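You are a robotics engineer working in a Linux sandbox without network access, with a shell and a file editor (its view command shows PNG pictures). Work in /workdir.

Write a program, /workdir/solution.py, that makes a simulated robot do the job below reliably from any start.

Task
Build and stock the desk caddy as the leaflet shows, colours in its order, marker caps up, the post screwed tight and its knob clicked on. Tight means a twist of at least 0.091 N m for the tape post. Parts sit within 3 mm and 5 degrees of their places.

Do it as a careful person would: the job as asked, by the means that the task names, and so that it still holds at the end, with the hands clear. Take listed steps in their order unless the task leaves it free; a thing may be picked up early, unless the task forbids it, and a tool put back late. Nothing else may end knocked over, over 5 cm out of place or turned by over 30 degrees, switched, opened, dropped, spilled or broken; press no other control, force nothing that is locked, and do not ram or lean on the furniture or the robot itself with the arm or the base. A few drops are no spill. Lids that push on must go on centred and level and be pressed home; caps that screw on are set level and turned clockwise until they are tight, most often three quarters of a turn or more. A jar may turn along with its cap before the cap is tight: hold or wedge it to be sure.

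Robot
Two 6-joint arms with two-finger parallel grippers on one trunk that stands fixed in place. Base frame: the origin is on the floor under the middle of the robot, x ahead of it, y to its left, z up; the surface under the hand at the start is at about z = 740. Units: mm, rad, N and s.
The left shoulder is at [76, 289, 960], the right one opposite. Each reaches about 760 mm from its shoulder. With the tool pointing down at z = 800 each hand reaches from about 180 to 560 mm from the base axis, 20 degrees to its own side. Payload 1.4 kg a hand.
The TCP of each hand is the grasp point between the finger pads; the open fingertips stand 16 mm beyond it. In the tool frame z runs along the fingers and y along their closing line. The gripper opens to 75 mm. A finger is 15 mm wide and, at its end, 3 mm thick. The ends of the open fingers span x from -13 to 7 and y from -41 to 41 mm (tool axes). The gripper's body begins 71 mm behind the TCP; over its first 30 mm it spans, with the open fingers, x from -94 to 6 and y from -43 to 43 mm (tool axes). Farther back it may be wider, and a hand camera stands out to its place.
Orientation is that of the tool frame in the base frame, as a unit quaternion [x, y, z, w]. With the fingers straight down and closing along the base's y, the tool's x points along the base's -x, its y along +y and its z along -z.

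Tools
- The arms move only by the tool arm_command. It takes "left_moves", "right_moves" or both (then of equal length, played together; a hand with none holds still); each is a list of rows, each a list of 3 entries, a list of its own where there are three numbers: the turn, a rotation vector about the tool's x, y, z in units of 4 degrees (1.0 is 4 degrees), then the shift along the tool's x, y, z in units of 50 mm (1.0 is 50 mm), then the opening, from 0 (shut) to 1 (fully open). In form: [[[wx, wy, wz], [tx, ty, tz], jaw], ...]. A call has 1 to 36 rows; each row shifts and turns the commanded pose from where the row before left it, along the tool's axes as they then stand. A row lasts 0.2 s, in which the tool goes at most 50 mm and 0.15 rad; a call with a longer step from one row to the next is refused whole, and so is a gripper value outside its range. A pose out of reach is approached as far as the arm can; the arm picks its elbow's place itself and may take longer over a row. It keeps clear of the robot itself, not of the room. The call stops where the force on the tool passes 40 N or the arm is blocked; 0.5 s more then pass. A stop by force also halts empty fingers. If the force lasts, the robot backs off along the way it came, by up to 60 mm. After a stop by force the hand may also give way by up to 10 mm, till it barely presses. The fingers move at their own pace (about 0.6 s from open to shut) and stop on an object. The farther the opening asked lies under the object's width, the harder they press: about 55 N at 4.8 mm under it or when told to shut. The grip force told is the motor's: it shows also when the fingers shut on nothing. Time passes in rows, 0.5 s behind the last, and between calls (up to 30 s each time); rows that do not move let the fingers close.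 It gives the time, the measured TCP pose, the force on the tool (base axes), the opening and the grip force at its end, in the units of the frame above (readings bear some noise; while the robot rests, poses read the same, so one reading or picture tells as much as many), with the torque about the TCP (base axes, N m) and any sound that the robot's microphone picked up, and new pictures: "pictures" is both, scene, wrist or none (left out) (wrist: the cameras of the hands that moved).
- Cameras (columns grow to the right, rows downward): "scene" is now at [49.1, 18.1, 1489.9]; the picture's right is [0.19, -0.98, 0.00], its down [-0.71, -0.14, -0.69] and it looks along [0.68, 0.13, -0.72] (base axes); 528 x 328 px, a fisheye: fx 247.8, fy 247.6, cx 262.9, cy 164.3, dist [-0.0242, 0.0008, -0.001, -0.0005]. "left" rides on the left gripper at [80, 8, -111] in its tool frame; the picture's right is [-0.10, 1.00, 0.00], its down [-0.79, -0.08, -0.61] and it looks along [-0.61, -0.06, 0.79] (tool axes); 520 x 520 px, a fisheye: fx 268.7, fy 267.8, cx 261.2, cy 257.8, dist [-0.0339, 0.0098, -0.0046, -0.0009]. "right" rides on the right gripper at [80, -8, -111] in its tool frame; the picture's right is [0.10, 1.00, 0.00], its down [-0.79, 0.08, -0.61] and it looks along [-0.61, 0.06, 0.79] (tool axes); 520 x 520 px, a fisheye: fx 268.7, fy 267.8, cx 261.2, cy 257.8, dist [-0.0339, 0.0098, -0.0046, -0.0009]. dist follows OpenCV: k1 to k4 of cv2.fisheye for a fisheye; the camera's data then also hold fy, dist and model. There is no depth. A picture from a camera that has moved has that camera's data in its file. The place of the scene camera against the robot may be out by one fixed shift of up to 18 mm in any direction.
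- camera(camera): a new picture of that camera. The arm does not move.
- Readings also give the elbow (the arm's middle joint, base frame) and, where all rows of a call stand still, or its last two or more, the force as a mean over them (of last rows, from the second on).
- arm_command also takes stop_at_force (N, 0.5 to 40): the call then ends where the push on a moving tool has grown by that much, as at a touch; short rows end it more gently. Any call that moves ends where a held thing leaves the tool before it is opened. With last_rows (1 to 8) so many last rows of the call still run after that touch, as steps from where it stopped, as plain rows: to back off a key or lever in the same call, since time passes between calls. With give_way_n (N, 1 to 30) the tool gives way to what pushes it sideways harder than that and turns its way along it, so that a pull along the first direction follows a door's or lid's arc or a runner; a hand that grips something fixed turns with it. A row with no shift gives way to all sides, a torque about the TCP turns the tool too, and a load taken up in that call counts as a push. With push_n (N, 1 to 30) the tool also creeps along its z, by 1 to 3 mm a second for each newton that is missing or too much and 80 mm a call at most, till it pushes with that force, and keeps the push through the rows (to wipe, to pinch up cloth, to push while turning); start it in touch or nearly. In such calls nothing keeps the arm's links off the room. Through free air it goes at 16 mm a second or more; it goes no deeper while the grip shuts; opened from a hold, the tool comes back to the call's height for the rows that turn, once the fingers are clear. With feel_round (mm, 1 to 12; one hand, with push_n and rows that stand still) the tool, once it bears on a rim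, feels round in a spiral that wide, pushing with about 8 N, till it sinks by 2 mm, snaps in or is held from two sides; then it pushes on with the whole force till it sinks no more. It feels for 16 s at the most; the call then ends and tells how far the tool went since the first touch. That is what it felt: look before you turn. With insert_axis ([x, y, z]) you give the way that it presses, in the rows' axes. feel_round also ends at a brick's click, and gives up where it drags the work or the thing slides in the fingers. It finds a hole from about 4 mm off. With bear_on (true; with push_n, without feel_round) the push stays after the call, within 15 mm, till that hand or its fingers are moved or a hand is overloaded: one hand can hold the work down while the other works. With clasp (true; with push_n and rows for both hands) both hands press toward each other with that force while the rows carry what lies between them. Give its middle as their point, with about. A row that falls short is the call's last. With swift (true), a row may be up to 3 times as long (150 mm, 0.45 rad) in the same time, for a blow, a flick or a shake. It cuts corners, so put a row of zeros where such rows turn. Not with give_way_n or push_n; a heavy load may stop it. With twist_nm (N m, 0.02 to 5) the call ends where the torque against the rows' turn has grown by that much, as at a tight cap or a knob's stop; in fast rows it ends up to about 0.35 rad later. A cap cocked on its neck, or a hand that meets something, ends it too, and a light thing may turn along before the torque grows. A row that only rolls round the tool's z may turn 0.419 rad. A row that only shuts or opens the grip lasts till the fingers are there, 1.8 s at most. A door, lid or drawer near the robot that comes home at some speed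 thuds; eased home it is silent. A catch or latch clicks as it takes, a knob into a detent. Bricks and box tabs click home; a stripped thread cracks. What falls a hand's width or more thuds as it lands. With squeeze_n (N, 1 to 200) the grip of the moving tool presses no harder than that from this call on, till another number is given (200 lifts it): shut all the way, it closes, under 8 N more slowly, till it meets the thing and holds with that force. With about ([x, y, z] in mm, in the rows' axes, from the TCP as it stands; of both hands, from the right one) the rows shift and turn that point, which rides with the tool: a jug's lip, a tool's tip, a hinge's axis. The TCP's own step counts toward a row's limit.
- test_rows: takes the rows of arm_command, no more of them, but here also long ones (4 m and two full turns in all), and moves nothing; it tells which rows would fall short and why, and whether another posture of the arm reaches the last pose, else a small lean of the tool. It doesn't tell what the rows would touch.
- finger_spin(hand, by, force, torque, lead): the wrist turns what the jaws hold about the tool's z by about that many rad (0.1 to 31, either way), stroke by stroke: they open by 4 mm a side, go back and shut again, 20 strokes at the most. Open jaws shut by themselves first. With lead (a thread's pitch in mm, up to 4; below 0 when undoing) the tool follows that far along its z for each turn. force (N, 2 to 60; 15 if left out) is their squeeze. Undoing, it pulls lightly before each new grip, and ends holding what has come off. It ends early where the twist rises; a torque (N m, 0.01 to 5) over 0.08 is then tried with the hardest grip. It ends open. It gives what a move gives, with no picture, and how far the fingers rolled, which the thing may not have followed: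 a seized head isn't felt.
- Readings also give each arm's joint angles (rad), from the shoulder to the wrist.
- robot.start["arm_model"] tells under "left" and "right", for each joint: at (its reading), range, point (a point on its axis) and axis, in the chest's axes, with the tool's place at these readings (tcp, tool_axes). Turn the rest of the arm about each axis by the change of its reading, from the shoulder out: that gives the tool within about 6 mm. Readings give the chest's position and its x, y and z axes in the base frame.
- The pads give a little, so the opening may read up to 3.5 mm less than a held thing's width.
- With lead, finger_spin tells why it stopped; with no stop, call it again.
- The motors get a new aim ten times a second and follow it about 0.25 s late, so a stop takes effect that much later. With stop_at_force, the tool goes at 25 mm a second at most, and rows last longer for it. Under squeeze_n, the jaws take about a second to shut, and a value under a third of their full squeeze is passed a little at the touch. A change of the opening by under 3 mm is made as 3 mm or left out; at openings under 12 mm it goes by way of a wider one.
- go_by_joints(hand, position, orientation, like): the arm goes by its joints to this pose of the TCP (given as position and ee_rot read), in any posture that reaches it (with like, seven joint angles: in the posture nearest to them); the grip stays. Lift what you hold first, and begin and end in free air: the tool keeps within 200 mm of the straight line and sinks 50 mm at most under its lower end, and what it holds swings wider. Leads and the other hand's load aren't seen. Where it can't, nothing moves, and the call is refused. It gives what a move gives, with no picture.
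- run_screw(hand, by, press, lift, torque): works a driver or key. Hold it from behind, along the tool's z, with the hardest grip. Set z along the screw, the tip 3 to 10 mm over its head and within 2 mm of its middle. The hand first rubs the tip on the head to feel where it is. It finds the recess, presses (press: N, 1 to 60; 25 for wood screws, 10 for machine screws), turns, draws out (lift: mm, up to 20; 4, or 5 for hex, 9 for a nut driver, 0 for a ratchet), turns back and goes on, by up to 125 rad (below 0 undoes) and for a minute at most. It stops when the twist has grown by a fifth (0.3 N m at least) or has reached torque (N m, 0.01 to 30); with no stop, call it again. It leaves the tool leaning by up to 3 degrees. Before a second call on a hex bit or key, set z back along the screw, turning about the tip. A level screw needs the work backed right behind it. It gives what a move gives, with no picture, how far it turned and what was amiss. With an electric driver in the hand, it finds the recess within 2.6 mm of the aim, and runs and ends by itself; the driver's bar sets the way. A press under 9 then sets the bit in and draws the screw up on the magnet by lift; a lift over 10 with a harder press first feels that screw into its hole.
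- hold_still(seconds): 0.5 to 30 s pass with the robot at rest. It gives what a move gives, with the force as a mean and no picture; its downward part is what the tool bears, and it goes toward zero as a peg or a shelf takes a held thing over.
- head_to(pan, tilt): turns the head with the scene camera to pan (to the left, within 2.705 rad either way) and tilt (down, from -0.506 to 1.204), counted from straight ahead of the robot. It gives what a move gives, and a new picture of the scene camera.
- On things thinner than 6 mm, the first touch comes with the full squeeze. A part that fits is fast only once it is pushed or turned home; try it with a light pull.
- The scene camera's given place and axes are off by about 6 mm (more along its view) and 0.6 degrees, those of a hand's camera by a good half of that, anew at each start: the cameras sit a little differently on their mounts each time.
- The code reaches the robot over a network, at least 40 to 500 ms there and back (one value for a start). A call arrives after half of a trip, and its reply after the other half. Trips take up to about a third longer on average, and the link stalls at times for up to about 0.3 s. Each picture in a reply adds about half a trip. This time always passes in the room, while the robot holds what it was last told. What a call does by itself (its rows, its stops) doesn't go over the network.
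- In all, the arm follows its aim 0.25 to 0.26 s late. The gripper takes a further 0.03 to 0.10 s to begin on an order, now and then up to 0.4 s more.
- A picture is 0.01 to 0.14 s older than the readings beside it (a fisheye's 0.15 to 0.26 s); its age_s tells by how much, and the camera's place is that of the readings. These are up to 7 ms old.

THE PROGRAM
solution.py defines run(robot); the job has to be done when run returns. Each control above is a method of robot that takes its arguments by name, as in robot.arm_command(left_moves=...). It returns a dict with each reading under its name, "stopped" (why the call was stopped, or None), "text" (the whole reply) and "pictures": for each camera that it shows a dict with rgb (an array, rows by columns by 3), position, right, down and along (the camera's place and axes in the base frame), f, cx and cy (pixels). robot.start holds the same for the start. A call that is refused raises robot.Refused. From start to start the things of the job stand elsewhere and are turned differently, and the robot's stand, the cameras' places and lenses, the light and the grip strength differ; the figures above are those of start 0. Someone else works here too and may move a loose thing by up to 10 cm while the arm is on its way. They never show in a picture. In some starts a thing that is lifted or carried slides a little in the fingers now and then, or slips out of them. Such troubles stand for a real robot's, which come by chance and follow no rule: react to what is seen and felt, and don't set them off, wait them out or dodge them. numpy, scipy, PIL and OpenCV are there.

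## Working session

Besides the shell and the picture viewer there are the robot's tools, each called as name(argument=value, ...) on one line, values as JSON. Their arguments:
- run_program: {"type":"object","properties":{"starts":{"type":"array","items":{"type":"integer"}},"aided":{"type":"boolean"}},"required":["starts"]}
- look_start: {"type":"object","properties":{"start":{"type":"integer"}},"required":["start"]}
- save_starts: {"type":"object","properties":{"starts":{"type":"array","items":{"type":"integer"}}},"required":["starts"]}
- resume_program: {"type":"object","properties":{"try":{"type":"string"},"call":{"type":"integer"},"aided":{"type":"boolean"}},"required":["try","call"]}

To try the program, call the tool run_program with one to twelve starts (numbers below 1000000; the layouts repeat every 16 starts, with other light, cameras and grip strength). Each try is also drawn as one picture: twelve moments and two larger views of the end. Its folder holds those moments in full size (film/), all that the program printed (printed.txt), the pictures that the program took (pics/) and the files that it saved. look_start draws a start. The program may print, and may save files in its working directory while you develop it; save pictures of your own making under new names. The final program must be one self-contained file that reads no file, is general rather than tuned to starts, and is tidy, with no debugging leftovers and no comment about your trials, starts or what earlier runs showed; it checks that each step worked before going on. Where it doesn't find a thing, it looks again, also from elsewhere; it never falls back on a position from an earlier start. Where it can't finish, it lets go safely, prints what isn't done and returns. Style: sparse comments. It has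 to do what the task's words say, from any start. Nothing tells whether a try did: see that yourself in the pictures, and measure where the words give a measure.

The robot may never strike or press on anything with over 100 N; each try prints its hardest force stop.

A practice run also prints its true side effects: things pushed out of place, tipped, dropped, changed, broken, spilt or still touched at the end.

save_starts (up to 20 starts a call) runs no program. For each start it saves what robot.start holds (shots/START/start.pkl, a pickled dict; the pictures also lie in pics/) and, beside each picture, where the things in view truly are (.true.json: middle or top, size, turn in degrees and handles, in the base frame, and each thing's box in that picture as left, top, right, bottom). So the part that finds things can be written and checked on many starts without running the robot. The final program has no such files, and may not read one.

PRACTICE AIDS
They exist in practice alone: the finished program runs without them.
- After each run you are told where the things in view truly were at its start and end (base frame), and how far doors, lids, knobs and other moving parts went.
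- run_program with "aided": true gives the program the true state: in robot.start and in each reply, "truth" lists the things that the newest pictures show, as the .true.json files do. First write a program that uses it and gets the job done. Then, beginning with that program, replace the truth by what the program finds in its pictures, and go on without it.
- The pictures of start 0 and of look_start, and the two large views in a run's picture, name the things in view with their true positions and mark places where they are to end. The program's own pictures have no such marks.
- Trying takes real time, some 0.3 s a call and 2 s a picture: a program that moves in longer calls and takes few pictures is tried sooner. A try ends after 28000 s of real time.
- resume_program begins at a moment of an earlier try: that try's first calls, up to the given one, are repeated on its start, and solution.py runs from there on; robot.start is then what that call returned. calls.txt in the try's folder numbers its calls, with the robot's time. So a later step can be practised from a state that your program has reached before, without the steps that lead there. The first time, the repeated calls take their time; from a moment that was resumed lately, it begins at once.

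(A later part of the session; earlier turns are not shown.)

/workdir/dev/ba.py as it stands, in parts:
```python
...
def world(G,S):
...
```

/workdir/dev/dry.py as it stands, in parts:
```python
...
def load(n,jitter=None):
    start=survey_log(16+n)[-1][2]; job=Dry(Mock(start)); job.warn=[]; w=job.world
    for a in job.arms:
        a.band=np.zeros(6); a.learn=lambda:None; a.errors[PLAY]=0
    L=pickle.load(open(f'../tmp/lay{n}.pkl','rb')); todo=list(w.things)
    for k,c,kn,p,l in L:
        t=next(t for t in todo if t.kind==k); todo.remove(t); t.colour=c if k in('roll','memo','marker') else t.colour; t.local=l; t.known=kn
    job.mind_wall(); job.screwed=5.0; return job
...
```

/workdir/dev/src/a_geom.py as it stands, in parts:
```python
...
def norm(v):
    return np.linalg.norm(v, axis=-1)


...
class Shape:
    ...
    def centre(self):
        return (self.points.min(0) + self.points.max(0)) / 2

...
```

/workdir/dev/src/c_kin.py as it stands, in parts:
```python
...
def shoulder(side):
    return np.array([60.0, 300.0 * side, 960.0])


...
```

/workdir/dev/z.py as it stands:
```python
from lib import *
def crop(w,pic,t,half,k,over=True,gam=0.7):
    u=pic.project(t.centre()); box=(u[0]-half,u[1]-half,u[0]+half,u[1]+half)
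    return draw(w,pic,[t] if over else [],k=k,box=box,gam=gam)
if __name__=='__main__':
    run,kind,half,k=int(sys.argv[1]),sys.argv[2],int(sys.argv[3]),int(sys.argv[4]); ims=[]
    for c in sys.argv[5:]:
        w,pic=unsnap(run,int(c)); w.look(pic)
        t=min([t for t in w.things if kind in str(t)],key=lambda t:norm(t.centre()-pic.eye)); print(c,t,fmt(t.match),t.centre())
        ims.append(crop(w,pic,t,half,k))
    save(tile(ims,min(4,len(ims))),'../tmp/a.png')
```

```bash
cd /workdir/dev; cat src/h_plan.py
```

```text
# ---------------------------------------------------------------- clearance, paths and grasps

PAD, BACK_OFF = np.array([0.0, 0, 7]), 45.0
SPINS = np.array([flat(0, 0, 0, a) for a in np.arange(24) * np.pi / 12])
SYMMETRIES = {"long wall": SPINS[:1], "cross wall": SPINS[::12], "plate": SPINS[::12], "memo": SPINS[::12], "base": SPINS[:1],
              "post": SPINS, "knob": SPINS, "roll": SPINS, "marker": SPINS}
Grasp = namedtuple("Grasp", "tool width opening cost slack skew", defaults=[0.0, np.zeros(3)])
Reach = namedtuple("Reach", "score tool symmetry")
Meeting = namedtuple("Meeting", "score given taken symmetry pose")


class Trouble(Exception):
    """A step has not worked; it may be tried again."""


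def pinches(closing, up, width, spare, points, leans, flips=(1,), lean_cost=0.5):
    """Grasps across an axis at some points (x, y, z and a cost), leaning about that axis by so many degrees."""
    grasps = []
    for (*point, cost), lean, flip in product(points, leans, flips):
        z, y = rot(closing, lean * DEG) @ -up, flip * closing
        R = np.array([np.cross(y, z), y, z]).T
        grasps.append(Grasp(frame(point - R @ PAD, R), width, min(FULL_OPENING, width + spare), cost + lean_cost * min(abs(lean) / 45, 1.5) ** 1.5))
    return grasps


def awkward(grasps, variants):
    """Grasps for tight spots: shallower, with another opening, less room, or askew by some degrees about the thing's axes."""
    return [g._replace(tool=g.tool @ frame(-back * Z), opening=opening, slack=slack, skew=sign * np.multiply(skew, DEG),
                       cost=g.cost + 0.5 + norm(skew) / 40 + back / 15 + slack / 3)
            for g, (back, opening, skew), slack in product(grasps, variants, (0.0, 3.0)) for sign in (1, -1)[:1 + any(skew)]]


def by_the_edges(height, places):
    """Grasps for a wall that lies flat, with the very tips of the fingers."""
    return [grasp._replace(slack=slack, cost=grasp.cost + slack / 3) for side, slack in product((1, -1), (2.0, 5.0)) for grasp in pinches(
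        Z, side * Y, height, 16, [(x, 7.6 * side, height / 2, 0) for x in places], range(-45, 46, 15), (1, -1), 1.0)]


def before_shutting(grasp):
    """The tool's pose against the thing at first; a thing that is taken askew turns as the jaws shut."""
    return turned(grasp.tool, grasp.skew, apply(grasp.tool, PAD)) if grasp.skew.any() else grasp.tool


LEANS, ALL_ROUND, SQUARE = [*range(-50, 51, 10), -45, 45], [*range(-180, 180, 10), -135, -45, 45, 135], (0, 0, 0)
GRASPS = {
    "long wall": pinches(Y, Z, 5, 20, [(x, 0, WALL_TOP - 13, abs(x) / 60) for x in (-38, -6, 3, 15, 30, 50)], LEANS, (1, -1)),
    "cross wall": pinches(Y, Z, 5, 18, [(0, 0, 55, 0), (-13, 0, 54, 0.3), (13, 0, 54, 0.3)], LEANS),
    "plate": pinches(Y, Z, 55.4, 20, [(x, 0, 16, abs(x) / 50) for x in (-30, -15, 0, 15, 30)], LEANS),
    "memo": pinches(Y, Z, 41.6, 24, [(0, 0, 68, 0)], LEANS) + pinches(X, Z, 20.7, 24, [(0, 0, 68, 0.3), (0, 0, 76, 0.6)], LEANS),
    "post": pinches(Y, Z, 2 * POST_RADIUS, 24, [(0, 0, z, 0) for z in (24, 38, 52)], ALL_ROUND, lean_cost=0.2),
    "knob": pinches(Y, Z, 2 * KNOB_RADIUS, 24, [(0, 0, 11.5, 0), (0, 0, 13.5, 0.2)], LEANS),
    "roll": pinches(Y, Z, 42, 24, [(0, 0, 11.5, 0), (0, 0, 13.5, 0.2)], LEANS),
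    "marker": pinches(Y, Z, 2 * MARKER_RADIUS, 20, [(0, 0, 108, 0), (0, 0, 92, 0.3), (0, 0, 78, 0.6)], LEANS),
}
AWKWARD = {
    "long wall": by_the_edges(WALL_TOP, (-38, -8, 15, 40)),
    "cross wall": by_the_edges(65.8, (-12, 0, 12)),
    "plate": awkward(GRASPS["plate"], [(0, 75, (roll, 0, yaw)) for yaw in (0, 12, 24) for roll in (0, 7, -7)[:2 + bool(yaw)]])
    + awkward(pinches(Y, Z, 55.4, 0, [(x, 0, z, 0) for x, z in ((-30, 5), (0, 5), (30, 5), (-35, 11), (35, 11))], ALL_ROUND), [(0, 75, SQUARE)]),
    "memo": [grasp for axis, width in ((Y, 41.6), (X, 20.7)) for grasp in awkward(
        pinches(axis, Z, width, 0, [(0, 0, z, 0) for z in (20, 45, 68)], ALL_ROUND), [(back, width + 20, SQUARE) for back in (0, 4)])],
    "post": awkward(GRASPS["post"], [(5, 41, SQUARE), (0, 52, 15 * X), (5, 48, 15 * X), (4, 60, 30 * X)]),
    "knob": awkward(pinches(Y, Z, 2 * KNOB_RADIUS, 0, [(0, 0, z, 0) for z in (7, 12)], ALL_ROUND), [(back, 55, SQUARE) for back in (0, 4)]),
    "roll": awkward(pinches(Y, Z, 42, 0, [(0, 0, z, 0) for z in (8, 12.5)], ALL_ROUND), [(back, 60, SQUARE) for back in (0, 4)]),
    "marker": awkward(pinches(Y, Z, 2 * MARKER_RADIUS, 0, [(0, 0, z, 0) for z in (45, 70, 98)], ALL_ROUND), [(back, 30, SQUARE) for back in (4, 6.5)]),
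}
SCREWING = pinches(Y, Z, 2 * POST_RADIUS, 24, [(0, 0, 52, 0)], range(-40, 41, 10), lean_cost=1.5)


def ease(arm, tools):
    """How comfortably an arm reaches poses: 1 at best, negative if it doesn't; and the readings there."""
    q, spare = arm.joints_to(tools)
    room = np.minimum(q - JOINT_LOW, JOINT_HIGH - q) - (0.04, 0.04, 0.04, 0.04, 0.25, 0.05)
    return np.minimum(np.minimum((spare - 7) / 30, room.min(-1) / 0.25), 1), q


def trunk_gap(side, P):
    """How far points are from the robot's trunk and from the arm's own shoulder."""
    beyond = np.stack([P[..., 0], np.abs(P[..., 1]), P[..., 2]], -1) - (165, 430, 860)
    return np.minimum(norm(np.maximum(beyond, 0)) + np.minimum(beyond.max(-1), 0), norm(P[..., :2] - shoulder(side)[:2]) - 68)


def hand_solids(width):
    """The hand's convex bodies, each with its pose in the tool's axes and the room that it needs."""
    fingers = [(solid, frame(sign * width / 2 * Y), room) for kind, sign in (("left finger", -1), ("right finger", 1))
               for solid, room in zip(SHAPES[kind].solids, (1.0, 1.5, 3.0))]
    return fingers + [(solid, np.eye(4), 5.0) for solid in SHAPES["palm"].solids]


def carried(thing, local):
    return [(solid, local, 0.0) for solid in thing.shape.solids]


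class Obstacles:
    """What one arm may hit, as points."""

    def __init__(self, arm, without=(), more=(), other_arm=True):
        self.arm, world = arm, arm.world
        holders = (None,) + (tuple(a for a in world.arms if a is not arm) if other_arm else ())
        clouds = [apply(t.pose(), t.shape.skin) for t in world.things if t.root().parent in holders and t not in without]
        clouds += [apply(pose, solid.coat) for other in holders[1:] for _, solid, pose in other.solids()]
        self.points = np.concatenate([[-1e3 * X], *clouds, *more])
        self.tree = cKDTree(self.points)

    def room_gap(self, P):
        return np.minimum(P[..., 2] - TABLE, self.arm.world.back_wall - P[..., 0])

    def gaps(self, qs, solids, enough=25.0):
        """How far the arm stays from everything at each set of readings, beyond the room that it needs."""
        arm = self.arm
        tools, balls, (readings, joints, _) = arm.true_pose(qs), arm.balls(qs), linkage(arm.side, qs)
        gaps = np.minimum(self.tree.query(balls)[0], self.room_gap(balls)).min(1) - BALL_RADIUS - 5
        gaps = np.minimum(np.minimum(gaps, enough), trunk_gap(arm.side, joints[:, 4]) - 65 - arm.berth)
        for solid, local, room in solids:
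            near = trunk_gap(arm.side, apply(readings @ local, solid.centre[None])[:, 0]) - solid.radius - arm.berth < gaps
            gaps[near] = np.minimum(gaps[near], trunk_gap(arm.side, apply(readings[near] @ local, solid.coat)).min(1) - arm.berth)
            poses = tools @ local
            gaps = np.minimum(gaps, self.room_gap(apply(poses, solid.points)).min(1) - room)
            centres = apply(poses, solid.centre[None])[:, 0]
            for i in np.flatnonzero(self.tree.query(centres)[0] - solid.radius - room < gaps):
                near = self.points[self.tree.query_ball_point(centres[i], solid.radius + room + max(gaps[i], 0))]
                gaps[i] = min(gaps[i], solid.distance(apply(inverse(poses[i]), near)).min(initial=np.inf) - room)
        return gaps


def joint_line(arm, a, b, stride=35.0):
    """Readings from a (left out) to b, each a row's way from the last."""
    tools = linkage(arm.side, np.linspace(a, b, 9))[0]
    steps = np.array([twist(inverse(A) @ B) for A, B in zip(tools, tools[1:])])
    count = int(8 * max(norm(steps[:, :3]).max() / stride, norm(steps[:, 3:]).max() / (stride / 290))) + 1
    return np.linspace(a, b, count + 1)[1:]


def plan_path(arm, goal, solids):
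    """Readings that lead from the present ones to a goal in a wide berth, or None."""
    obstacles, rng, start = Obstacles(arm), arm.world.rng, arm.angles()
    ends = np.array([start, goal])
    at_ends, end_points = np.minimum(obstacles.gaps(ends, solids), 12), arm.true_pose(ends)[:, :3, 3]

    def raised(q, height):
        tool = arm.true_pose(q)
        inward = unit((shoulder(arm.side) - tool[:3, 3]) * (1, 1, 0))
        eases, qs = ease(arm, np.array([shifted(tool, h * (Z + t * inward)) for h in (height, height / 2) for t in (0, 0.3, 0.8, -0.4)]))
        return qs[eases > 0][0] if height and eases.max() > 0 else q

    def escape(q):
        """Small steps up and out of a tight spot."""
        way = [q]
        for _ in range(14):
            tries = np.clip(way[-1] + 0.07 * unit(rng.normal(size=(40, 6))), JOINT_LOW + 0.05, JOINT_HIGH - 0.05)
            tries = tries[joints_for(arm.side, linkage(arm.side, tries)[0])[1] > 6]
            if len(tries):
                way.append(tries[np.argmax(obstacles.gaps(tries, solids, 30) + 0.3 * arm.true_pose(tries)[:, 2, 3])])
        return way[::2]

    def routes():
        heights = sorted(product((0, 50, 110, 180), repeat=2), key=sum)
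        for a, b in heights:
            yield [start, raised(start, a), raised(goal, b), goal]
        out, back = escape(start), escape(goal)[::-1]
        for a, b in heights:
            yield [*out, raised(out[-1], a), raised(back[0], b), *back]
        for _ in range(60):
            a, b = raised(out[-1], rng.uniform(0, 150)), raised(back[0], rng.uniform(0, 150))
            yield [*out, a, np.clip((a + b) / 2 + rng.normal(size=6) * 0.45, JOINT_LOW + 0.1, JOINT_HIGH - 0.1), b, *back]

    hand = np.concatenate([apply(local, solid.points) for solid, local, _ in solids])
    end_lows, least, best = apply(arm.true_pose(ends), hand)[..., 2].min(1), np.inf, None
    for count, stops in enumerate(routes()):
        legs = [(a, b) for a, b in zip(stops, stops[1:]) if a is not b]
        fine = [joint_line(arm, a, b, 18.0) for a, b in legs]
        tools, gaps = arm.true_pose(np.concatenate(fine)), obstacles.gaps(np.concatenate(fine), solids)
        away, aside = (norm((tools[:, None, :3, 3] - end_points)[..., :n]) for n in (3, 2))
        too_low = np.minimum((end_lows + 0.8 * aside - 15).min(1), TABLE + 85) - apply(tools, hand)[..., 2].min(1)
        shortfall = max((np.minimum((at_ends - 1.5 + 0.2 * away).min(1), 22) - gaps).max(), 0.2 * too_low.max())
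        if shortfall < least and (gaps > np.minimum((np.minimum(at_ends, 0.6 * at_ends) - 1.5 + 0.06 * away).min(1), 10)).all():
            rooms = [part.min() for part in np.split(gaps, np.cumsum([len(line) for line in fine])[:-1])]
            least, best = shortfall, np.concatenate([joint_line(arm, *leg, np.clip(14 + 2 * room, 14, 35)) for leg, room in zip(legs, rooms)])
        if least <= (0 if count < 15 else 6 if count < 31 else 1e3):
            break
    return best


class Station:
    """How one arm can have its hand on a thing that is at a certain pose, coming from above."""

    def __init__(self, arm, thing, pose, lift, spare=None):
        self.arm, self.thing, self.pose, self.lift, self.spare = arm, thing, pose, lift, spare
        self.symmetries = SYMMETRIES[thing.kind]
        self.rated = {}

    @cached_property
    def obstacles(self):
        return Obstacles(self.arm, [self.thing], [apply(self.pose, self.thing.shape.skin)], other_arm=False)

    def eases(self, grasps):
        """For each grasp and each way round the ease of reaching, the readings from low to high, and the tool's pose."""
        tools = [before_shutting(grasp) if self.spare is None else grasp.tool for grasp in grasps]
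        tools = self.pose @ self.symmetries @ np.array(tools)[:, None]
        down = tools[..., 2, 2] < -0.45
        eases, qs = np.full(down.shape, -1.0), np.zeros(down.shape + (3, 6))
        found, qs[down] = ease(self.arm, np.stack([shifted(tools[down], t * self.lift * Z) for t in (0, 0.5, 1)], 1))
        eases[down] = found.min(1)
        return eases + [[grasp.slack / 20] for grasp in grasps], qs, tools

    def reach(self, grasp):
        """The best way to have a grasp here, or None."""
        if id(grasp) not in self.rated:
            (eases, qs, tools), best = (a[0] for a in self.eases([grasp])), None
            solids = hand_solids(grasp.opening if self.spare is None else min(FULL_OPENING, grasp.width + self.spare))
            for i in np.argsort(-eases):
                if eases[i] <= 0 or (best and best.score >= eases[i] - 0.05):
                    break
                if all(self.obstacles.gaps(q[None], solids, 1.0)[0] > -grasp.slack for q in qs[i]):
                    score = eases[i] - 0.08 * (6 - self.roominess(qs[i, :1], solids))
                    if not best or score > best.score:
                        best = Reach(score, tools[i], self.symmetries[i])
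            self.rated[id(grasp)] = (grasp, best)
        return self.rated[id(grasp)][1]

    def priced(self, grasps):
        """The grasps that can be had here, each the cheaper the better it suits."""
        usable = [grasp for grasp, eases in zip(grasps, self.eases(grasps)[0]) if eases.max() > 0 and self.reach(grasp)]
        return [grasp._replace(cost=grasp.cost - self.reach(grasp).score) for grasp in usable]

    def roominess(self, qs, solids):
        return self.obstacles.gaps(qs, solids[1:3] + solids[4:], 6.0)[0]


def best_grasp(stations, grasps, beat=-np.inf):
    """The grasp that suits one arm best at all of its stations, with its score, if that beats a given one."""
    best = (-np.inf, None)
    if not grasps:
        return best
    eases = np.array([station.eases(grasps)[0].max(1) for station in stations])
    hopes = np.where(eases.min(0) > 0, eases.sum(0) - [grasp.cost for grasp in grasps], -np.inf)
    for i in np.argsort(-hopes):
        if hopes[i] <= max(best[0], beat):
            break
        if all(station.reach(grasps[i]) for station in stations):
            score = sum(station.reach(grasps[i]).score for station in stations) - grasps[i].cost
            best = max(best, (score, grasps[i]), key=lambda b: b[0])
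    return best


def hands_apart(given, taken, tool):
    """The gap between two hands on one thing, the second with a pose in the first one's axes."""
    first = [apply(local, solid.coat) for width in (given.width, given.opening) for solid, local, _ in hand_solids(width)]
    P = apply(inverse(tool), np.concatenate(first))
    return min(solid.distance(P - local[:3, 3]).min() for width in (taken.width, taken.opening) for solid, local, _ in hand_solids(width))


def best_meeting(giver, thing, givens, taker, takens):
    """The best pair of grasps, and a pose of the thing in the air, for passing it from one hand to the other; or None."""
    rng, pairs, best = giver.world.rng, [], None
    for given, taken in product(sorted(givens, key=lambda grasp: grasp.cost)[:40], takens):
        angles = np.arccos(np.clip((SYMMETRIES[thing.kind] @ taken.tool)[:, :3, 2] @ given.tool[:3, 2], -1, 1)) / DEG
        pairs += [(given.cost + taken.cost + abs(angle - 105) / 50 + rng.random() / 2, given, taken, symmetry)
                  for angle, symmetry in zip(angles, SYMMETRIES[thing.kind]) if 55 < angle < 170]
    stances = np.array([frame(rng.uniform((300, -70, 890), (520, 70, 1020)), rot(rng.uniform((-0.5, -1.2, -0.5), (0.5, 0.3, 0.5)), 1.0)) for _ in range(400)])
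    obstacles = [Obstacles(arm, [thing], other_arm=False) for arm in (giver, taker)]
    for cost, given, taken, symmetry in sorted(pairs, key=lambda pair: pair[0])[:2500]:
        if best and best.score > 1.5 - cost:
            break
        tools = np.array([given.tool, symmetry @ taken.tool])
        up, left = -unit(tools[:, :3, 2].sum(0)), giver.side * unit(tools[1, :3, 2] - tools[0, :3, 2])
        poses = stances @ inverse(frame(tools[:, :3, 3].mean(0), np.array([np.cross(left, up), left, up]).T))
        eases, qs = zip(*(ease(arm, poses @ np.array([tool, tool @ frame(-BACK_OFF * Z)])[:, None]) for arm, tool in zip((giver, taker), tools)))
        eases = np.min(eases, (0, 1))
        i = np.argmax(eases)
        if eases[i] > 0.15 and (gap := hands_apart(given, taken, inverse(tools[0]) @ tools[1])) > 3:
            solids = hand_solids(FULL_OPENING) + carried(thing, inverse(given.tool)), hand_solids(FULL_OPENING)
            score = eases[i] + min(gap, 10) / 10 - cost
            if (not best or score > best.score) and min(o.gaps(q[:, i], s).min() for o, q, s in zip(obstacles, qs, solids)) > 15:
                best = Meeting(score, given, taken, symmetry, poses[i])
    return best


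def best_arc(arms, post):
    """The hand and the grasp with which a standing post is best turned, and the tool's poses about its foot, clockwise."""
    turns, options, foot = spin(2, -np.arange(0, 360, 5) * DEG), [], post.pose()[:3, 3]
    for arm in arms:
        obstacles = Obstacles(arm, [post], other_arm=False)
        for grasp in SCREWING:
            tools = np.array([frame(R=R) for R in turns]) @ grasp.tool
            eases, qs = ease(arm, shifted(tools, foot))
            eases[ease(arm, shifted(tools, foot + 35 * Z))[0] < 0] = 0
            for i in np.flatnonzero(eases > 0.15):
                eases[i] *= obstacles.gaps(qs[i:i + 1], hand_solids(grasp.opening), 5.0)[0] > 3
            for first, count in product(range(len(turns)), (6, 9, 12, 15, 18, 21)):
                arc = (first + np.arange(count + 1)) % len(turns)
                if eases[arc].min() > 0.15:
                    options.append((np.log(count) + eases[arc].min() - grasp.cost, arm, grasp, tools[arc]))
    if not options:
        raise Trouble("no hand can turn the post")
    return max(options, key=lambda option: option[0])[1:]
```

```bash
cd /workdir/dev; export OMP_NUM_THREADS=1; cat > f1.py <<'E'
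from lib import *
rows=[]
for d in sorted(glob.glob('/workdir/runs/03[4-8]_start*')):
    s=int(d.split('start')[-1]); cks=sorted(glob.glob(d+'/ck_*.pkl'))
    if not cks: continue
    _,tag,job=pickle.load(open(cks[0],'rb'))
    far=sorted(((min(norm(t.centre()[:2]-shoulder(k)[:2]) for k in(1,-1)),str(t),t.centre()[:2].round()) for t in job.world.things if t.kind in GRASPS),key=lambda r:-r[0])[:3]
    rows.append((s%16,s,far))
for l,s,far in sorted(rows,key=lambda r:r[:2]): print(l,s,*['%s %d %s;'%(n,r,p) for r,n,p in far])
E
python f1.py; cat src/c_kin.py
```

```text
0 112 white roll 504 [ 564. -312.]; post 460 [ 506. -183.]; red marker 440 [ 499. -345.];
1 1 post 549 [ 595. -171.]; red marker 518 [ 576. -347.]; green marker 510 [ 571. -301.];
2 50 pink memo 487 [547. 319.]; cross wall 426 [451. 130.]; red marker 413 [ 457. -417.];
2 114 black roll 781 [810.  81.]; pink memo 470 [530. 303.]; cross wall 416 [434. 116.];
3 3 blue marker 538 [ 564. -111.]; green marker 522 [ 562. -157.]; yellow memo 511 [542. 472.];
4 4 purple roll 678 [ 733. -215.]; white roll 553 [ 613. -274.]; yellow memo 548 [608. 337.];
4 4 purple roll 675 [ 730. -218.]; white roll 553 [ 613. -273.]; yellow memo 546 [606. 331.];
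4 36 purple roll 679 [ 735. -225.]; white roll 556 [ 616. -282.]; yellow memo 554 [614. 329.];
4 52 purple roll 677 [ 732. -211.]; white roll 551 [ 611. -271.]; yellow memo 547 [606. 337.];
5 5 orange roll 540 [ 600. -300.]; cross wall 526 [584. 259.]; cross wall 517 [578. 297.];
6 38 black roll 611 [ 664. -206.]; pink memo 601 [646. 434.]; blue marker 512 [ 541. -124.];
6 54 black roll 712 [ 762. -181.]; pink memo 599 [645. 433.]; blue marker 510 [ 539. -124.];
7 7 post 608 [ 648. -459.]; plate 598 [658. 329.]; cross wall 514 [555. 158.];
7 7 post 608 [ 648. -457.]; plate 597 [657. 328.]; cross wall 514 [553. 154.];
7 39 post 597 [ 636. -458.]; plate 591 [651. 321.]; cross wall 510 [547. 147.];
7 55 post 596 [ 637. -452.]; plate 595 [655. 325.]; cross wall 513 [551. 151.];
8 8 white roll 628 [ 686. -248.]; post 554 [ 610. -228.]; yellow memo 431 [470. 166.];
8 40 white roll 622 [ 679. -239.]; post 545 [ 600. -223.]; yellow memo 423 [465. 174.];
8 56 white roll 631 [ 689. -246.]; post 551 [ 606. -224.]; yellow memo 436 [475. 167.];
9 9 cross wall 530 [590. 322.]; cross wall 523 [581. 359.]; cross wall 519 [571. 396.];
10 10 black roll 460 [ 518. -349.]; cross wall 417 [468. 391.]; cross wall 416 [476. 277.];
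11 11 knob 627 [ 669. -451.]; cross wall 521 [581. 319.]; cross wall 514 [574. 282.];
11 11 knob 627 [ 669. -451.]; cross wall 522 [582. 320.]; cross wall 515 [575. 282.];
11 43 knob 646 [ 690. -446.]; cross wall 531 [591. 321.]; cross wall 524 [585. 283.];
11 59 knob 635 [ 684. -423.]; cross wall 521 [580. 342.]; cross wall 514 [575. 304.];
12 108 cross wall 540 [573. 469.]; cross wall 513 [556. 435.]; blue marker 495 [ 519. -113.];
13 13 cross wall 453 [512. 336.]; red marker 453 [ 514. -303.]; blue marker 452 [ 504. -211.];
13 13 cross wall 454 [513. 336.]; red marker 452 [ 512. -303.]; blue marker 451 [ 502. -211.];
14 46 blue marker 482 [ 504. -113.]; knob 479 [ 538. -335.]; cross wall 465 [513. 411.];
14 62 blue marker 491 [509. -99.]; knob 486 [ 546. -315.]; cross wall 469 [513. 425.];
15 47 pink memo 466 [527. 307.]; post 450 [ 510. -326.]; blue marker 401 [ 427. -138.];
15 63 pink memo 490 [551. 309.]; post 474 [ 534. -324.]; blue marker 424 [ 452. -136.];
15 111 pink memo 477 [537. 313.]; post 461 [ 521. -321.]; blue marker 414 [ 439. -133.];
# ---------------------------------------------------------------- arm geometry

DOWN = np.diag([-1.0, 1.0, -1.0])
JOINT_LOW = np.array([-2.583, -1.536, 0.035, -1.536, 0.035, -2.059])
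JOINT_HIGH = np.array([3.019, 2.059, 3.054, 1.536, 3.107, 2.059])
UPPER_ARM, FOREARM, WRIST_LINK, HAND = 264.0, np.array([-60.0, 0, 245]), 74.0, np.array([44.0, 0, 166.3])
FULL_STRETCH = UPPER_ARM + norm(FOREARM)


def spin(axis, angles):
    """Rotations about a base axis (0, 1 or 2), for any number of angles."""
    R = np.zeros(np.shape(angles) + (3, 3))
    i, j = (axis + 1) % 3, (axis + 2) % 3
    R[..., axis, axis] = 1
    R[..., i, i] = R[..., j, j] = np.cos(angles)
    R[..., j, i] = np.sin(angles)
    R[..., i, j] = -R[..., j, i]
    return R


def shoulder(side):
    return np.array([60.0, 300.0 * side, 960.0])


def linkage(side, q):
    """The tool's pose, and a point and the direction of each joint's axis; side is 1 on the left, -1 on the right."""
    R1 = spin(2, -side * q[..., 0])
    R2 = R1 @ spin(1, q[..., 1])
    R3 = R2 @ spin(1, q[..., 2])
    R4 = R3 @ spin(1, q[..., 3])
    R5 = R4 @ spin(0, -side * q[..., 4])
    R = R5 @ spin(1, q[..., 5]) @ spin(0, side * np.pi / 2)
    steps = [0 * R1[..., 0] + shoulder(side), 20 * R1[..., 0], UPPER_ARM * R2[..., 2], R3 @ FOREARM, WRIST_LINK * R4[..., 2]]
    points = np.cumsum(np.stack(steps + [0 * steps[0]], -2), -2)
    axes = np.stack([-side * R1[..., 2], R1[..., 1], R1[..., 1], R1[..., 1], -side * R4[..., 0], R5[..., 1]], -2)
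    T = np.zeros(R.shape[:-2] + (4, 4))
    T[..., :3, :3], T[..., :3, 3], T[..., 3, 3] = R, points[..., 5, :] + R @ HAND, 1
    return T, points, axes


def joints_for(side, T):
    """The joint angles for a pose of the tool, and how much farther the arm could stretch."""
    R = T[..., :3, :3]
    x, y, z = np.moveaxis(T[..., :3, 3] - R @ HAND - shoulder(side), -1, 0)
    heading = np.arctan2(y, x)
    M = spin(2, -heading) @ R
    pitch = np.arctan2(M[..., 0, 2], M[..., 2, 2]) % (2 * np.pi)
    q5 = np.arccos(np.clip(-side * M[..., 1, 2], -1, 1))
    N = spin(0, side * q5) @ spin(1, -pitch) @ M @ spin(0, -side * np.pi / 2)
    out, up = np.hypot(x, y) - 20 - WRIST_LINK * np.sin(pitch), z - WRIST_LINK * np.cos(pitch)
    span, fore = np.hypot(out, up), norm(FOREARM)
    bend = np.arccos(np.clip((span ** 2 - UPPER_ARM ** 2 - fore ** 2) / (2 * UPPER_ARM * fore), -1, 1))
    q2 = np.arctan2(out, up) - np.arctan2(fore * np.sin(bend), UPPER_ARM + fore * np.cos(bend))
    q3 = bend + np.arctan2(-FOREARM[0], FOREARM[2])
    q = np.stack([-side * heading, q2, q3, pitch - q2 - q3, q5, np.arctan2(N[..., 0, 2], N[..., 0, 0])], -1)
    return q, FULL_STRETCH - span


def joint_loads(side, q):
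    """Rough torques of the arm's own weight, in N m."""
    T, P, axes = linkage(side, q)
    centres = [(P[..., 1, :] + P[..., 2, :]) / 2, (P[..., 2, :] + P[..., 3, :]) / 2, (P[..., 3, :] + P[..., 4, :]) / 2,
               P[..., 4, :], P[..., 4, :] + T[..., :3, :3] @ (5, 0, 70)]
    levers = axes[..., 1:2] * X - axes[..., :1] * Y
    return sum(0.00981 * mass * ((centre[..., None, :] - P) * levers).sum(-1) * (np.arange(6) < i + 2)
               for i, (centre, mass) in enumerate(zip(centres, (1.3, 1.0, 0.45, 0.4, 0.7))))
```

```bash
cd /workdir/dev; cat z2.py | head -30; python z2.py knob 40 4 38:59:606 38:59:612 38:59:617 38:59:639 38:59:661 38:59:681 2>&1 | tail -3
```

```text
from z import *
def getv(spec):
    run,start,c=spec.split(':'); return unsnap(int(run),int(c),start)
if __name__=='__main__':
    kind,half,k=sys.argv[1],int(sys.argv[2]),int(sys.argv[3]); ims=[]
    for spec in sys.argv[4:]:
        over=not spec.endswith('n'); w,pic=getv(spec.rstrip('n')); w.look(pic)
        t=min([t for t in w.things if kind in str(t)],key=lambda t:norm(t.centre()-pic.eye)); print(spec,t,fmt(t.match),t.centre())
        ims.append(crop(w,pic,t,half,k,over))
    save(tile(ims,min(3,len(ims))),'../tmp/a.png')
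38:59:639 knob <e0.49 c0.42 s0.90 n81> [ 524.85 -105.46  841.35]
38:59:661 knob <e0.48 c0.27 s0.91 n80> [ 524.22 -109.53  838.45]
38:59:681 knob <e0.46 c0.07 s0.89 n82 NO> [ 357.22 -202.43  764.23]
```

View /workdir/tmp/a.png

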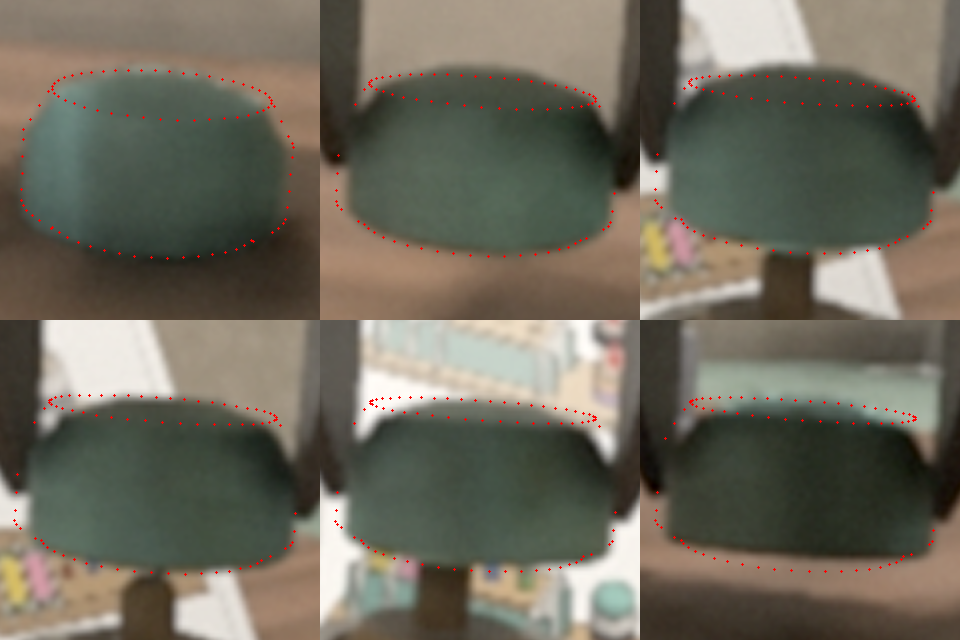

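```bash
cd /workdir/dev; cat src/b_parts.py; cat z.py | head -20; ls *.py | tr '\n' ' '
```

```text
# ---------------------------------------------------------------- parts

TABLE = 740.0
BASE_TOP, GROOVE_FLOOR, GROOVE_X, GROOVE_Y, STUD_X = 13.5, 7.5, -37.3, 25.0, 106.5
WALL_TOP, SLOTS = 56.8, (-81.7, -52.6, -23.6, 81.7)
HOLES = (-32.0, 0.0, 32.0)
RACK_FLOOR, LONG_RACK, CROSS_RACK, MARKER_RACK = 4.0, (-21, 21), (-57, -19, 19, 57), (-46, 0, 46)
POST_RADIUS, POST_LENGTH, POST_FOOT, KNOB_RADIUS = 13.2, 67.0, 1.8, 18.6
ROLL_HEIGHT, MARKER_RADIUS = 15.0, 6.45
LEAFLET_SIZE, LEAFLET_LEAN, LEAFLET_DEPTH = (427.0, 304.0), 29.5 * DEG, 192.0
PALETTES = {"roll": ("black", "orange", "purple", "white"), "memo": ("pink", "yellow"), "marker": ("blue", "green", "red")}
# Where the leaflet's panels draw the parts of a kind, in the order of their places on the caddy.
DRAWN = {
    "roll": [[(-21.8, 131.7), (-21.8, 146.7), (79.8, 135.3), (79.8, 150)]],
    "memo": [[(18.8, 66.3), (26.8, 64.7)], [(116.8, 46.3), (127.2, 46.3)]],
    "marker": [[(-64.5, 62.3), (-55.8, 61.3), (-47.2, 59.7)], [(36.8, 69.7), (46.5, 68), (55.5, 66)]],
}
UPRIGHT = (X, Z, -Y)
FULL_OPENING = 75.0
CAMERA_SOLIDS = [Solid(corners((70, -22, -134), (104, 22, -99))), Solid(rod((-15, 0, -116), (85, 0, -116), 12))]


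def base_shape():
    shape = Shape().box((-141, -48, 0), (141, 48, BASE_TOP))
    for y in (-GROOVE_Y, GROOVE_Y):
        shape.prism(rectangle((GROOVE_X - 94.1, y - 3.1), (GROOVE_X + 94.1, y + 3.1)), 0, BASE_TOP, hole=True)
    shape.lathe([(3, BASE_TOP), (3, 23), (0.8, 26)], STUD_X)
    return shape.paint(grid(np.linspace(-132, 132, 12), (-40, -10, 10, 40), [BASE_TOP]), Z)


def long_wall_shape():
    outline, top = [(-93.5, 0), (93.5, 0), (93.5, WALL_TOP)], WALL_TOP
    for x in SLOTS[::-1]:
        outline += [(x + 4.5, top), (x + 3, top - 1.5), (x + 3, 31.6), (x - 3, 31.6), (x - 3, top - 1.5), (x - 4.5, top)]
    shape = Shape().prism(outline + [(-93.5, top)], -2.5, 2.5, UPRIGHT).fill(corners((-93.5, -2.5, 0), (93.5, 2.5, 31.6)))
    for a, b in zip((-96.5,) + SLOTS, SLOTS + (96.5,)):
        shape.fill(corners((a + 3, -2.5, 30), (b - 3, 2.5, top)))
    for side in (-1, 1):
        shape.paint(grid((-88, -67, -38, -8, 15, 40, 67, 88), [2.5 * side], (22, 45)), side * Y)
    return shape.paint(grid((-67, -38, -8, 15, 40, 67), [0], [top]), Z)


def cross_wall_shape():
    arch = [(39 * np.cos(a), 51.4 + 14.4 * np.sin(a)) for a in np.linspace(0, np.pi, 19)]
    outline = [(-39, 0)]
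    for x in (-GROOVE_Y, GROOVE_Y):
        outline += [(x - 3.05, 0), (x - 3.05, 26), (x + 3.05, 26), (x + 3.05, 0)]
    shape = Shape().prism(outline + [(39, 0)] + arch, -2.5, 2.5, UPRIGHT)
    shape.fill([(x, y, z) for x, z in arch[::2] + [(-39, 26), (39, 26)] for y in (-2.5, 2.5)])
    for a, b in ((-39, -28.05), (-21.95, 21.95), (28.05, 39)):
        shape.fill(corners((a, -2.5, 0), (b, 2.5, 28)))
    for side in (-1, 1):
        shape.paint(grid((-30, -10, 10, 30), [2.5 * side], (36, 52)), side * Y)
    return shape.paint(np.array([(x, 0, z) for x, z in arch[5:14:2]]), Z)


def rack_shape(x, y, z, grooves=(), reach=0.0):
    shape = Shape().box((-x, -y, 0), (x, y, z))
    for at in grooves:
        shape.prism(rectangle((-reach, at - 3), (reach, at + 3)), 0, z, hole=True)
    top = np.r_[grid(np.linspace(5 - x, x - 5, 6), (5 - y, y - 5), [z]), grid((5 - x, x - 5), np.linspace(5 - y, y - 5, 5), [z])]
    return shape.paint(top, Z)


def plate_shape():
    shape = Shape().box((-49.5, -27.7, 6.3), (49.5, 27.7, 16)).fill(corners((-46, -20, 0), (46, 20, 7)))
    for x in HOLES:
        shape.circle(7.2, 16, 1, x, hole=True)
    return shape.paint(np.r_[grid((-43, -21, 0, 21, 43), (-21, 21), [16]), grid((-16, 16), [0], [16])], Z)


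def post_shape():
    r, h = POST_RADIUS, POST_LENGTH
    shape = Shape().lathe([(r - 0.5, POST_FOOT), (r, POST_FOOT + 0.5), (r, h - 3), (r - 2.3, h)]).fill(rod(0 * Z, 3 * Z, 6))
    shape.circle(r - 0.5, POST_FOOT, -1).circle(r - 2.3, h, 1)
    shape.lathe([(3.9, h), (3.9, h + 9), (2.9, h + 10.2)]).circle(2.9, h + 10.2, 1)
    for z in (8, 24, 40, 54):
        shape.paint(r * spokes(10) + z * Z, spokes(10))
    return shape


def knob_shape():
    r, h = KNOB_RADIUS, 18.4
    shape = Shape().lathe([(15, 0), (r, 2.5), (r, 12.2), (15, h)]).circle(15, 0, -1).circle(15, h, 1)
    return shape.paint(9 * spokes(8) + h * Z, Z).paint(r * spokes(8) + 8 * Z, spokes(8))


def roll_shape():
    shape = Shape().cylinder(21, 0, ROLL_HEIGHT).circle(14.4, ROLL_HEIGHT, 1, hole=True)
    return shape.paint(18.8 * spokes(16) + ROLL_HEIGHT * Z, Z).paint(21 * spokes(16) + 7.5 * Z, spokes(16))


def memo_shape():
    shape = Shape().box((-10.35, -20.8, 0), (10.35, 20.8, 77.8)).paint(grid((-5, 5), (-15, 0, 15), [77.8]), Z)
    for side in (-1, 1):
        shape.paint(grid([10.35 * side], (-14, 14), (10, 40, 68)), side * X)
        shape.paint(grid([0], [20.8 * side], (10, 40, 68)), side * Y)
    return shape


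def marker_shape():
    r = MARKER_RADIUS
    shape = Shape().lathe([(r - 0.8, 0), (r, 1), (r, 119.3), (r - 1, 122.3)]).circle(r - 0.8, 0, -1).circle(r - 1, 122.3, 1)
    for z in (44.3, 76.6, 83.3):
        shape.circle(r, z, 0)
    for z in (52, 68, 92, 102, 112):
        shape.paint(r * spokes(10) + z * Z, spokes(10))
    return shape


def leaflet_shape():
    (w, h), (across, up, out) = LEAFLET_SIZE, LEAFLET_PLANE[:3, :3].T
    shape = Shape().prism(rectangle((-w / 2, 0), (w / 2, h)), -0.1, 0, (across, up, out))
    shape.fill(np.r_[apply(LEAFLET_PLANE, corners((-w / 2, 0, -3), (w / 2, h, 0))), grid([LEAFLET_DEPTH], (-w / 2, w / 2), [0])])
    return shape.paint(apply(LEAFLET_PLANE, grid(np.linspace(5 - w / 2, w / 2 - 5, 9), np.linspace(5, h - 5, 6), [0])), out)


def finger_shape(side):
    """One finger of the shut hand, in the tool's axes."""
    inner, outer = [(5.3, 0, 16), (7, 0, -2), (6.4, 3.4, -53)], [(6.2, 2.7, 16), (6.2, 7.6, -11.4), (6.5, 22.7, -48.6)]
    back = [(-3.2, 0, 16), (-15.4, 0, 3.3), (-37.3, 1.5, -21.2)]
    inner, outer, back = (np.array(P, float) * (1, side, 1) for P in (inner, outer, back))
    shape = Shape()
    for P, normal in ((outer, side * Y), (back, -side * Y), (inner, -side * Y)):
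        for a, b in zip(P, P[1:]):
            shape.line(a, b, normal, normal if P is back else X)
    shape.line(inner[0], outer[0], X, X, 1.0)
    shape.fill(np.r_[inner[:2], outer[:2], back[:2], np.array([(-3.2, 2.7, 16), (7, 0, -11), (-28, 0, -11), (-28, 6, -11)]) * (1, side, 1)])
    root = [(7, 0, -2), (6.2, 7.6, -11.4), (-28, 0, -11), (-28, 6, -11), (6.5, 4, -60), (6.5, 25, -60), (6.5, 22.7, -48.6), (-70, 4, -60),
            (-62, 25, -60), (-60, 3, -47), (-60, 12, -47)]
    shape.fill(np.array(root) * (1, side, 1))
    return shape.fill(corners((-96, 3 * side, -72), (5, 26 * side, -55)))


def palm_shape():
    shape = Shape().fill(corners((-96, -44, -84), (7, 44, -61))).fill(rod((-44, 0, -80), (-44, 0, -200), 32))
    shape.solids += CAMERA_SOLIDS
    return shape.fill(corners((-96, -18, -104), (-70, 18, -80)))


LEAFLET_PLANE = frame(R=rot(Y, LEAFLET_LEAN) @ np.array([-Y, Z, -X]).T)
SHAPES = {
    "base": base_shape(), "long wall": long_wall_shape(), "cross wall": cross_wall_shape(), "plate": plate_shape(),
    "post": post_shape(), "knob": knob_shape(), "roll": roll_shape(), "memo": memo_shape(), "marker": marker_shape(),
    "long rack": rack_shape(103, 38, 15.3, LONG_RACK, 94), "cross rack": rack_shape(48.2, 74.2, 15, CROSS_RACK, 39.5),
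    "marker rack": rack_shape(69.5, 21.8, 34.3),
    "leaflet": leaflet_shape(), "left finger": finger_shape(-1), "right finger": finger_shape(1), "palm": palm_shape(),
}


def resting(kind, up, period):
    """The pose of a part that rests on the table at the origin with one of its axes up, and the turns to try."""
    shape = SHAPES[kind]
    R = np.eye(3) if up[2] > 0.5 else rot(X, np.pi) if up[2] < -0.5 else rot(np.cross(up, Z), np.pi / 2)
    place = -R @ shape.centre * (1, 1, 0) + (TABLE - (shape.points @ R[2]).min()) * Z
    return frame(place, R), np.arange(0, period + 1e-6, (6 if shape.radius > 80 else 12) * DEG)


USUAL_RESTS = {
    "leaflet": [(frame((0, 0, TABLE)), np.arange(-30, 31, 5) * DEG)], "base": [resting("base", Z, 2 * np.pi)],
    "post": [resting("post", X, 2 * np.pi), resting("post", Z, 0)], "knob": [resting("knob", Z, 0)], "roll": [resting("roll", Z, 0)],
    **{kind: [resting(kind, Z, np.pi)] for kind in ("long rack", "cross rack", "marker rack", "plate", "memo")},
}
OTHER_RESTS = {
    "long wall": [resting("long wall", Y, 2 * np.pi), resting("long wall", Z, np.pi)],
    "cross wall": [resting("cross wall", Y, 2 * np.pi), resting("cross wall", Z, np.pi)],
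    "plate": [resting("plate", -Z, np.pi), resting("plate", Y, 2 * np.pi)], "marker": [resting("marker", X, 2 * np.pi)],
    "knob": [resting("knob", X, 2 * np.pi), resting("knob", -Z, 0)],
    "roll": [resting("roll", X, np.pi)], "memo": [resting("memo", up, np.pi) for up in (X, Y)],
}
from lib import *
def crop(w,pic,t,half,k,over=True,gam=0.7):
    u=pic.project(t.centre()); box=(u[0]-half,u[1]-half,u[0]+half,u[1]+half)
    return draw(w,pic,[t] if over else [],k=k,box=box,gam=gam)
if __name__=='__main__':
    run,kind,half,k=int(sys.argv[1]),sys.argv[2],int(sys.argv[3]),int(sys.argv[4]); ims=[]
    for c in sys.argv[5:]:
        w,pic=unsnap(run,int(c)); w.look(pic)
        t=min([t for t in w.things if kind in str(t)],key=lambda t:norm(t.centre()-pic.eye)); print(c,t,fmt(t.match),t.centre())
        ims.append(crop(w,pic,t,half,k))
    save(tile(ims,min(4,len(ims))),'../tmp/a.png')
_e.py _t.py b1.py ba.py build.py d1.py d2.py d3.py d4.py d5.py d6.py d7.py d8.py d9.py dry.py dv.py e1.py ed.py ent.py explib.py f1.py f2.py f3.py fing.py fitshape.py full.py k2.py k3.py k4.py k5.py k6.py k7.py k8.py kfit.py kin.py kp.py l1.py lib.py m1.py m2.py m3.py m4.py m5.py m6.py old_geom.py ov.py plot.py s1.py s2.py s3.py s4.py s5.py s6.py sc.py sc2.py sc3.py sc4.py shp.py slides.py st.py st2.py st3.py st4.py t1.py t2.py t3.py t4.py t5.py t6.py util.py w1.py z.py z2.py 
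```

```bash
cd /workdir/dev; cat src/a_geom.py | sed -n 95,272p
```

```text
def angle_between(a, b):
    return np.arccos(np.clip(unit(a) @ unit(b), -1, 1))


def corners(lo, hi):
    return np.array(list(product(*zip(lo, hi))), float)


def grid(*axes):
    return np.array(list(product(*axes)), float)


def rectangle(lo, hi):
    return [(lo[0], lo[1]), (hi[0], lo[1]), (hi[0], hi[1]), (lo[0], hi[1])]


def spokes(n):
    a = np.arange(n) * 2 * np.pi / n
    return np.c_[np.cos(a), np.sin(a), 0 * a]


def rod(a, b, radius):
    """Points round the two ends of a cylinder."""
    u = unit(np.cross(np.subtract(b, a), (0.3, 0.5, 0.8)))
    rim = radius * spokes(10)[:, :2] @ [u, unit(np.cross(np.subtract(b, a), u))]
    return np.r_[a + rim, b + rim]


class Solid:
    """A convex body."""

    def __init__(self, points):
        hull = ConvexHull(points)
        self.points = np.asarray(points, float)[hull.vertices]
        self.facets = hull.points[hull.simplices]
        planes = np.unique(hull.equations.round(4), axis=0)
        self.normals, self.offsets = planes[:, :3], planes[:, 3]
        self.centre = (self.points.min(0) + self.points.max(0)) / 2
        self.radius = norm(self.points - self.centre).max()

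    def distance(self, P):
        """A lower bound of the distance of points, negative inside."""
        return (P @ self.normals.T + self.offsets).max(-1)

    def hides(self, eye, P, grow):
        a = self.normals @ eye + self.offsets - grow
        d = (P - eye) @ self.normals.T
        t = -a / np.where(np.abs(d) < 1e-9, 1e-9, d)
        enter = np.where(d < 0, t, 0).max(-1)
        leave = np.where(d >= 0, t, 1).min(-1)
        return enter < np.minimum(leave, 1)

    def skin(self, step):
        """Points all over the surface, about a step apart."""
        P = [self.points]
        for facet in self.facets:
            n = int(norm(facet - np.roll(facet, 1, 0)).max() / step * 2) + 1
            w = np.argwhere(np.add.outer(range(n + 1), range(n + 1)) <= n) / n
            P.append(facet[0] + w @ (facet[1:] - facet[0]))
        P = np.concatenate(P)
        first = np.unique(np.round(P / step), axis=0, return_index=True)[1]
        return P[np.union1d(first, np.arange(len(self.points)))]

    @cached_property
    def coat(self):
        return self.skin(9.0)


SUMMED = np.array([(1, 0, 0, 0), (0, 1, 0, 0), (0, 0, 1, 1)])


class Shape:
    """A part as its sharp edges, its curved faces, spots of its colour and the convex bodies that fill it."""

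    def __init__(self):
        self.edges, self.creases = np.zeros((2, 0, 4, 3))
        self.curved = np.zeros((0, 4))
        self.spots = np.zeros((0, 2, 3))
        self.solids = []

    def line(self, a, b, n1, n2, step=2.5):
        a, b = np.asarray(a, float), np.asarray(b, float)
        n = max(1, int(norm(b - a) / step))
        rows = np.tile(np.array([a, unit(b - a), n1, n2], float), (n, 1, 1))
        rows[:, 0] += np.outer((np.arange(n) + 0.5) / n, b - a)
        self.edges = np.concatenate([self.edges, rows])
        return self

    def prism(self, outline, lo, hi, axes=(X, Y, Z), hole=False):
        """Edges of a counter-clockwise outline in the first two axes, drawn out along the third."""
        u, v, w = axes
        P = np.array([a * u + b * v for a, b in outline])
        out = [np.cross(unit(b - a), np.cross(u, v)) for a, b in zip(P, np.roll(P, -1, 0))]
        for i, (a, b) in enumerate(zip(P, np.roll(P, -1, 0))):
            self.line(a + hi * w, b + hi * w, w, -out[i] if hole else out[i])
            if not hole:
                self.line(a + lo * w, b + lo * w, -w, out[i])
                if out[i] @ out[i - 1] < 0.8:
                    self.line(a + lo * w, a + hi * w, out[i], out[i - 1])
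        return self

    def fill(self, points):
        self.solids.append(Solid(points))
        return self

    def box(self, lo, hi):
        return self.prism(rectangle(lo, hi), lo[2], hi[2]).fill(corners(lo, hi))

    def circle(self, radius, z, up, x=0.0, hole=False):
        out = spokes(max(12, int(3 * radius)))
        rows = np.stack([radius * out + (x, 0, z), np.cross(Z, out), 0 * out + up * Z, -out if hole else out], 1)
        self.edges = np.concatenate([self.edges, rows])
        return self

    def lathe(self, profile, x=0.0):
        """A convex round body from its rising profile of radius and height."""
        profile = np.array(profile, float)
        slopes = np.divide(*np.diff(profile, axis=0).T)
        for a, b, slope in zip(profile, profile[1:], slopes):
            n = max(1, int(norm(b - a) / 2.2))
            self.curved = np.r_[self.curved, [(x, *(a + t * (b - a)), slope) for t in (np.arange(n) + 0.5) / n]]
        for (r, z), below, above in zip(profile[1:], slopes, slopes[1:]):
            out = spokes(int(3 * r))
            self.creases = np.r_[self.creases, np.stack([r * out + (x, 0, z), np.cross(Z, out), out - below * Z, out - above * Z], 1)]
        return self.fill(np.concatenate([r * spokes(16) + (x, 0, z) for r, z in profile]))

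    def cylinder(self, radius, lo, hi):
        return self.lathe([(radius, lo), (radius, hi)]).circle(radius, lo, -1).circle(radius, hi, 1)

    def paint(self, P, normals):
        self.spots = np.concatenate([self.spots, np.stack([P, 0 * P + normals], 1)])
        return self

    def silhouette(self, eye):
        """Points where the round faces turn away from an eye, each with the directions along and out of the outline."""
        facing = np.einsum("nkj,nj->nk", self.creases[:, 2:], eye - self.creases[:, 0])
        x, r, z, slope = self.curved.T
        cosine = (r + slope * (eye[2] - z)) / np.hypot(eye[0] - x, eye[1])
        rows = [SUMMED @ self.creases[facing.prod(1) < 0]]
        for side in (-1, 1):
            angle = np.arctan2(eye[1], eye[0] - x) + side * np.arccos(np.clip(cosine, -1, 1))
            out = np.c_[np.cos(angle), np.sin(angle), 0 * x]
            rows.append(np.stack([r[:, None] * out + np.c_[x, 0 * x, z], unit(slope[:, None] * out + Z), out], 1)[np.abs(cosine) < 1])
        return np.concatenate(rows)

    def contour(self, eye):
        """The same for all outlines that face an eye."""
        facing = np.einsum("nkj,nj->nk", self.edges[:, 2:], unit(eye - self.edges[:, 0]))
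        return np.r_[SUMMED @ self.edges[facing.max(1) > 0.03], self.silhouette(eye)]

    def upper_edges(self, up):
        """Short stretches of the outlines that show from all sides above."""
        sharp = self.edges[(self.edges[:, 2:] @ up).max(1) > 0.6, :2]
        return np.cumsum(sharp if len(sharp) > 20 or len(self.curved) < 6 else np.r_[sharp, self.silhouette(1e4 * up + X)[:, :2]], 1)

    def facing_spots(self, eye):
        return self.spots[(unit(eye - self.spots[:, 0]) * self.spots[:, 1]).sum(1) > 0.25, 0]

    @cached_property
    def points(self):
        return np.concatenate([solid.points for solid in self.solids])

    @cached_property
    def skin(self):
        return np.concatenate([solid.skin(6.0) for solid in self.solids])

    @cached_property
    def centre(self):
        return (self.points.min(0) + self.points.max(0)) / 2

    @cached_property
    def radius(self):
        return norm(self.points - self.centre).max()

    @cached_property
    def step(self):
        return np.clip(self.radius / 16, 3.5, 10)
```

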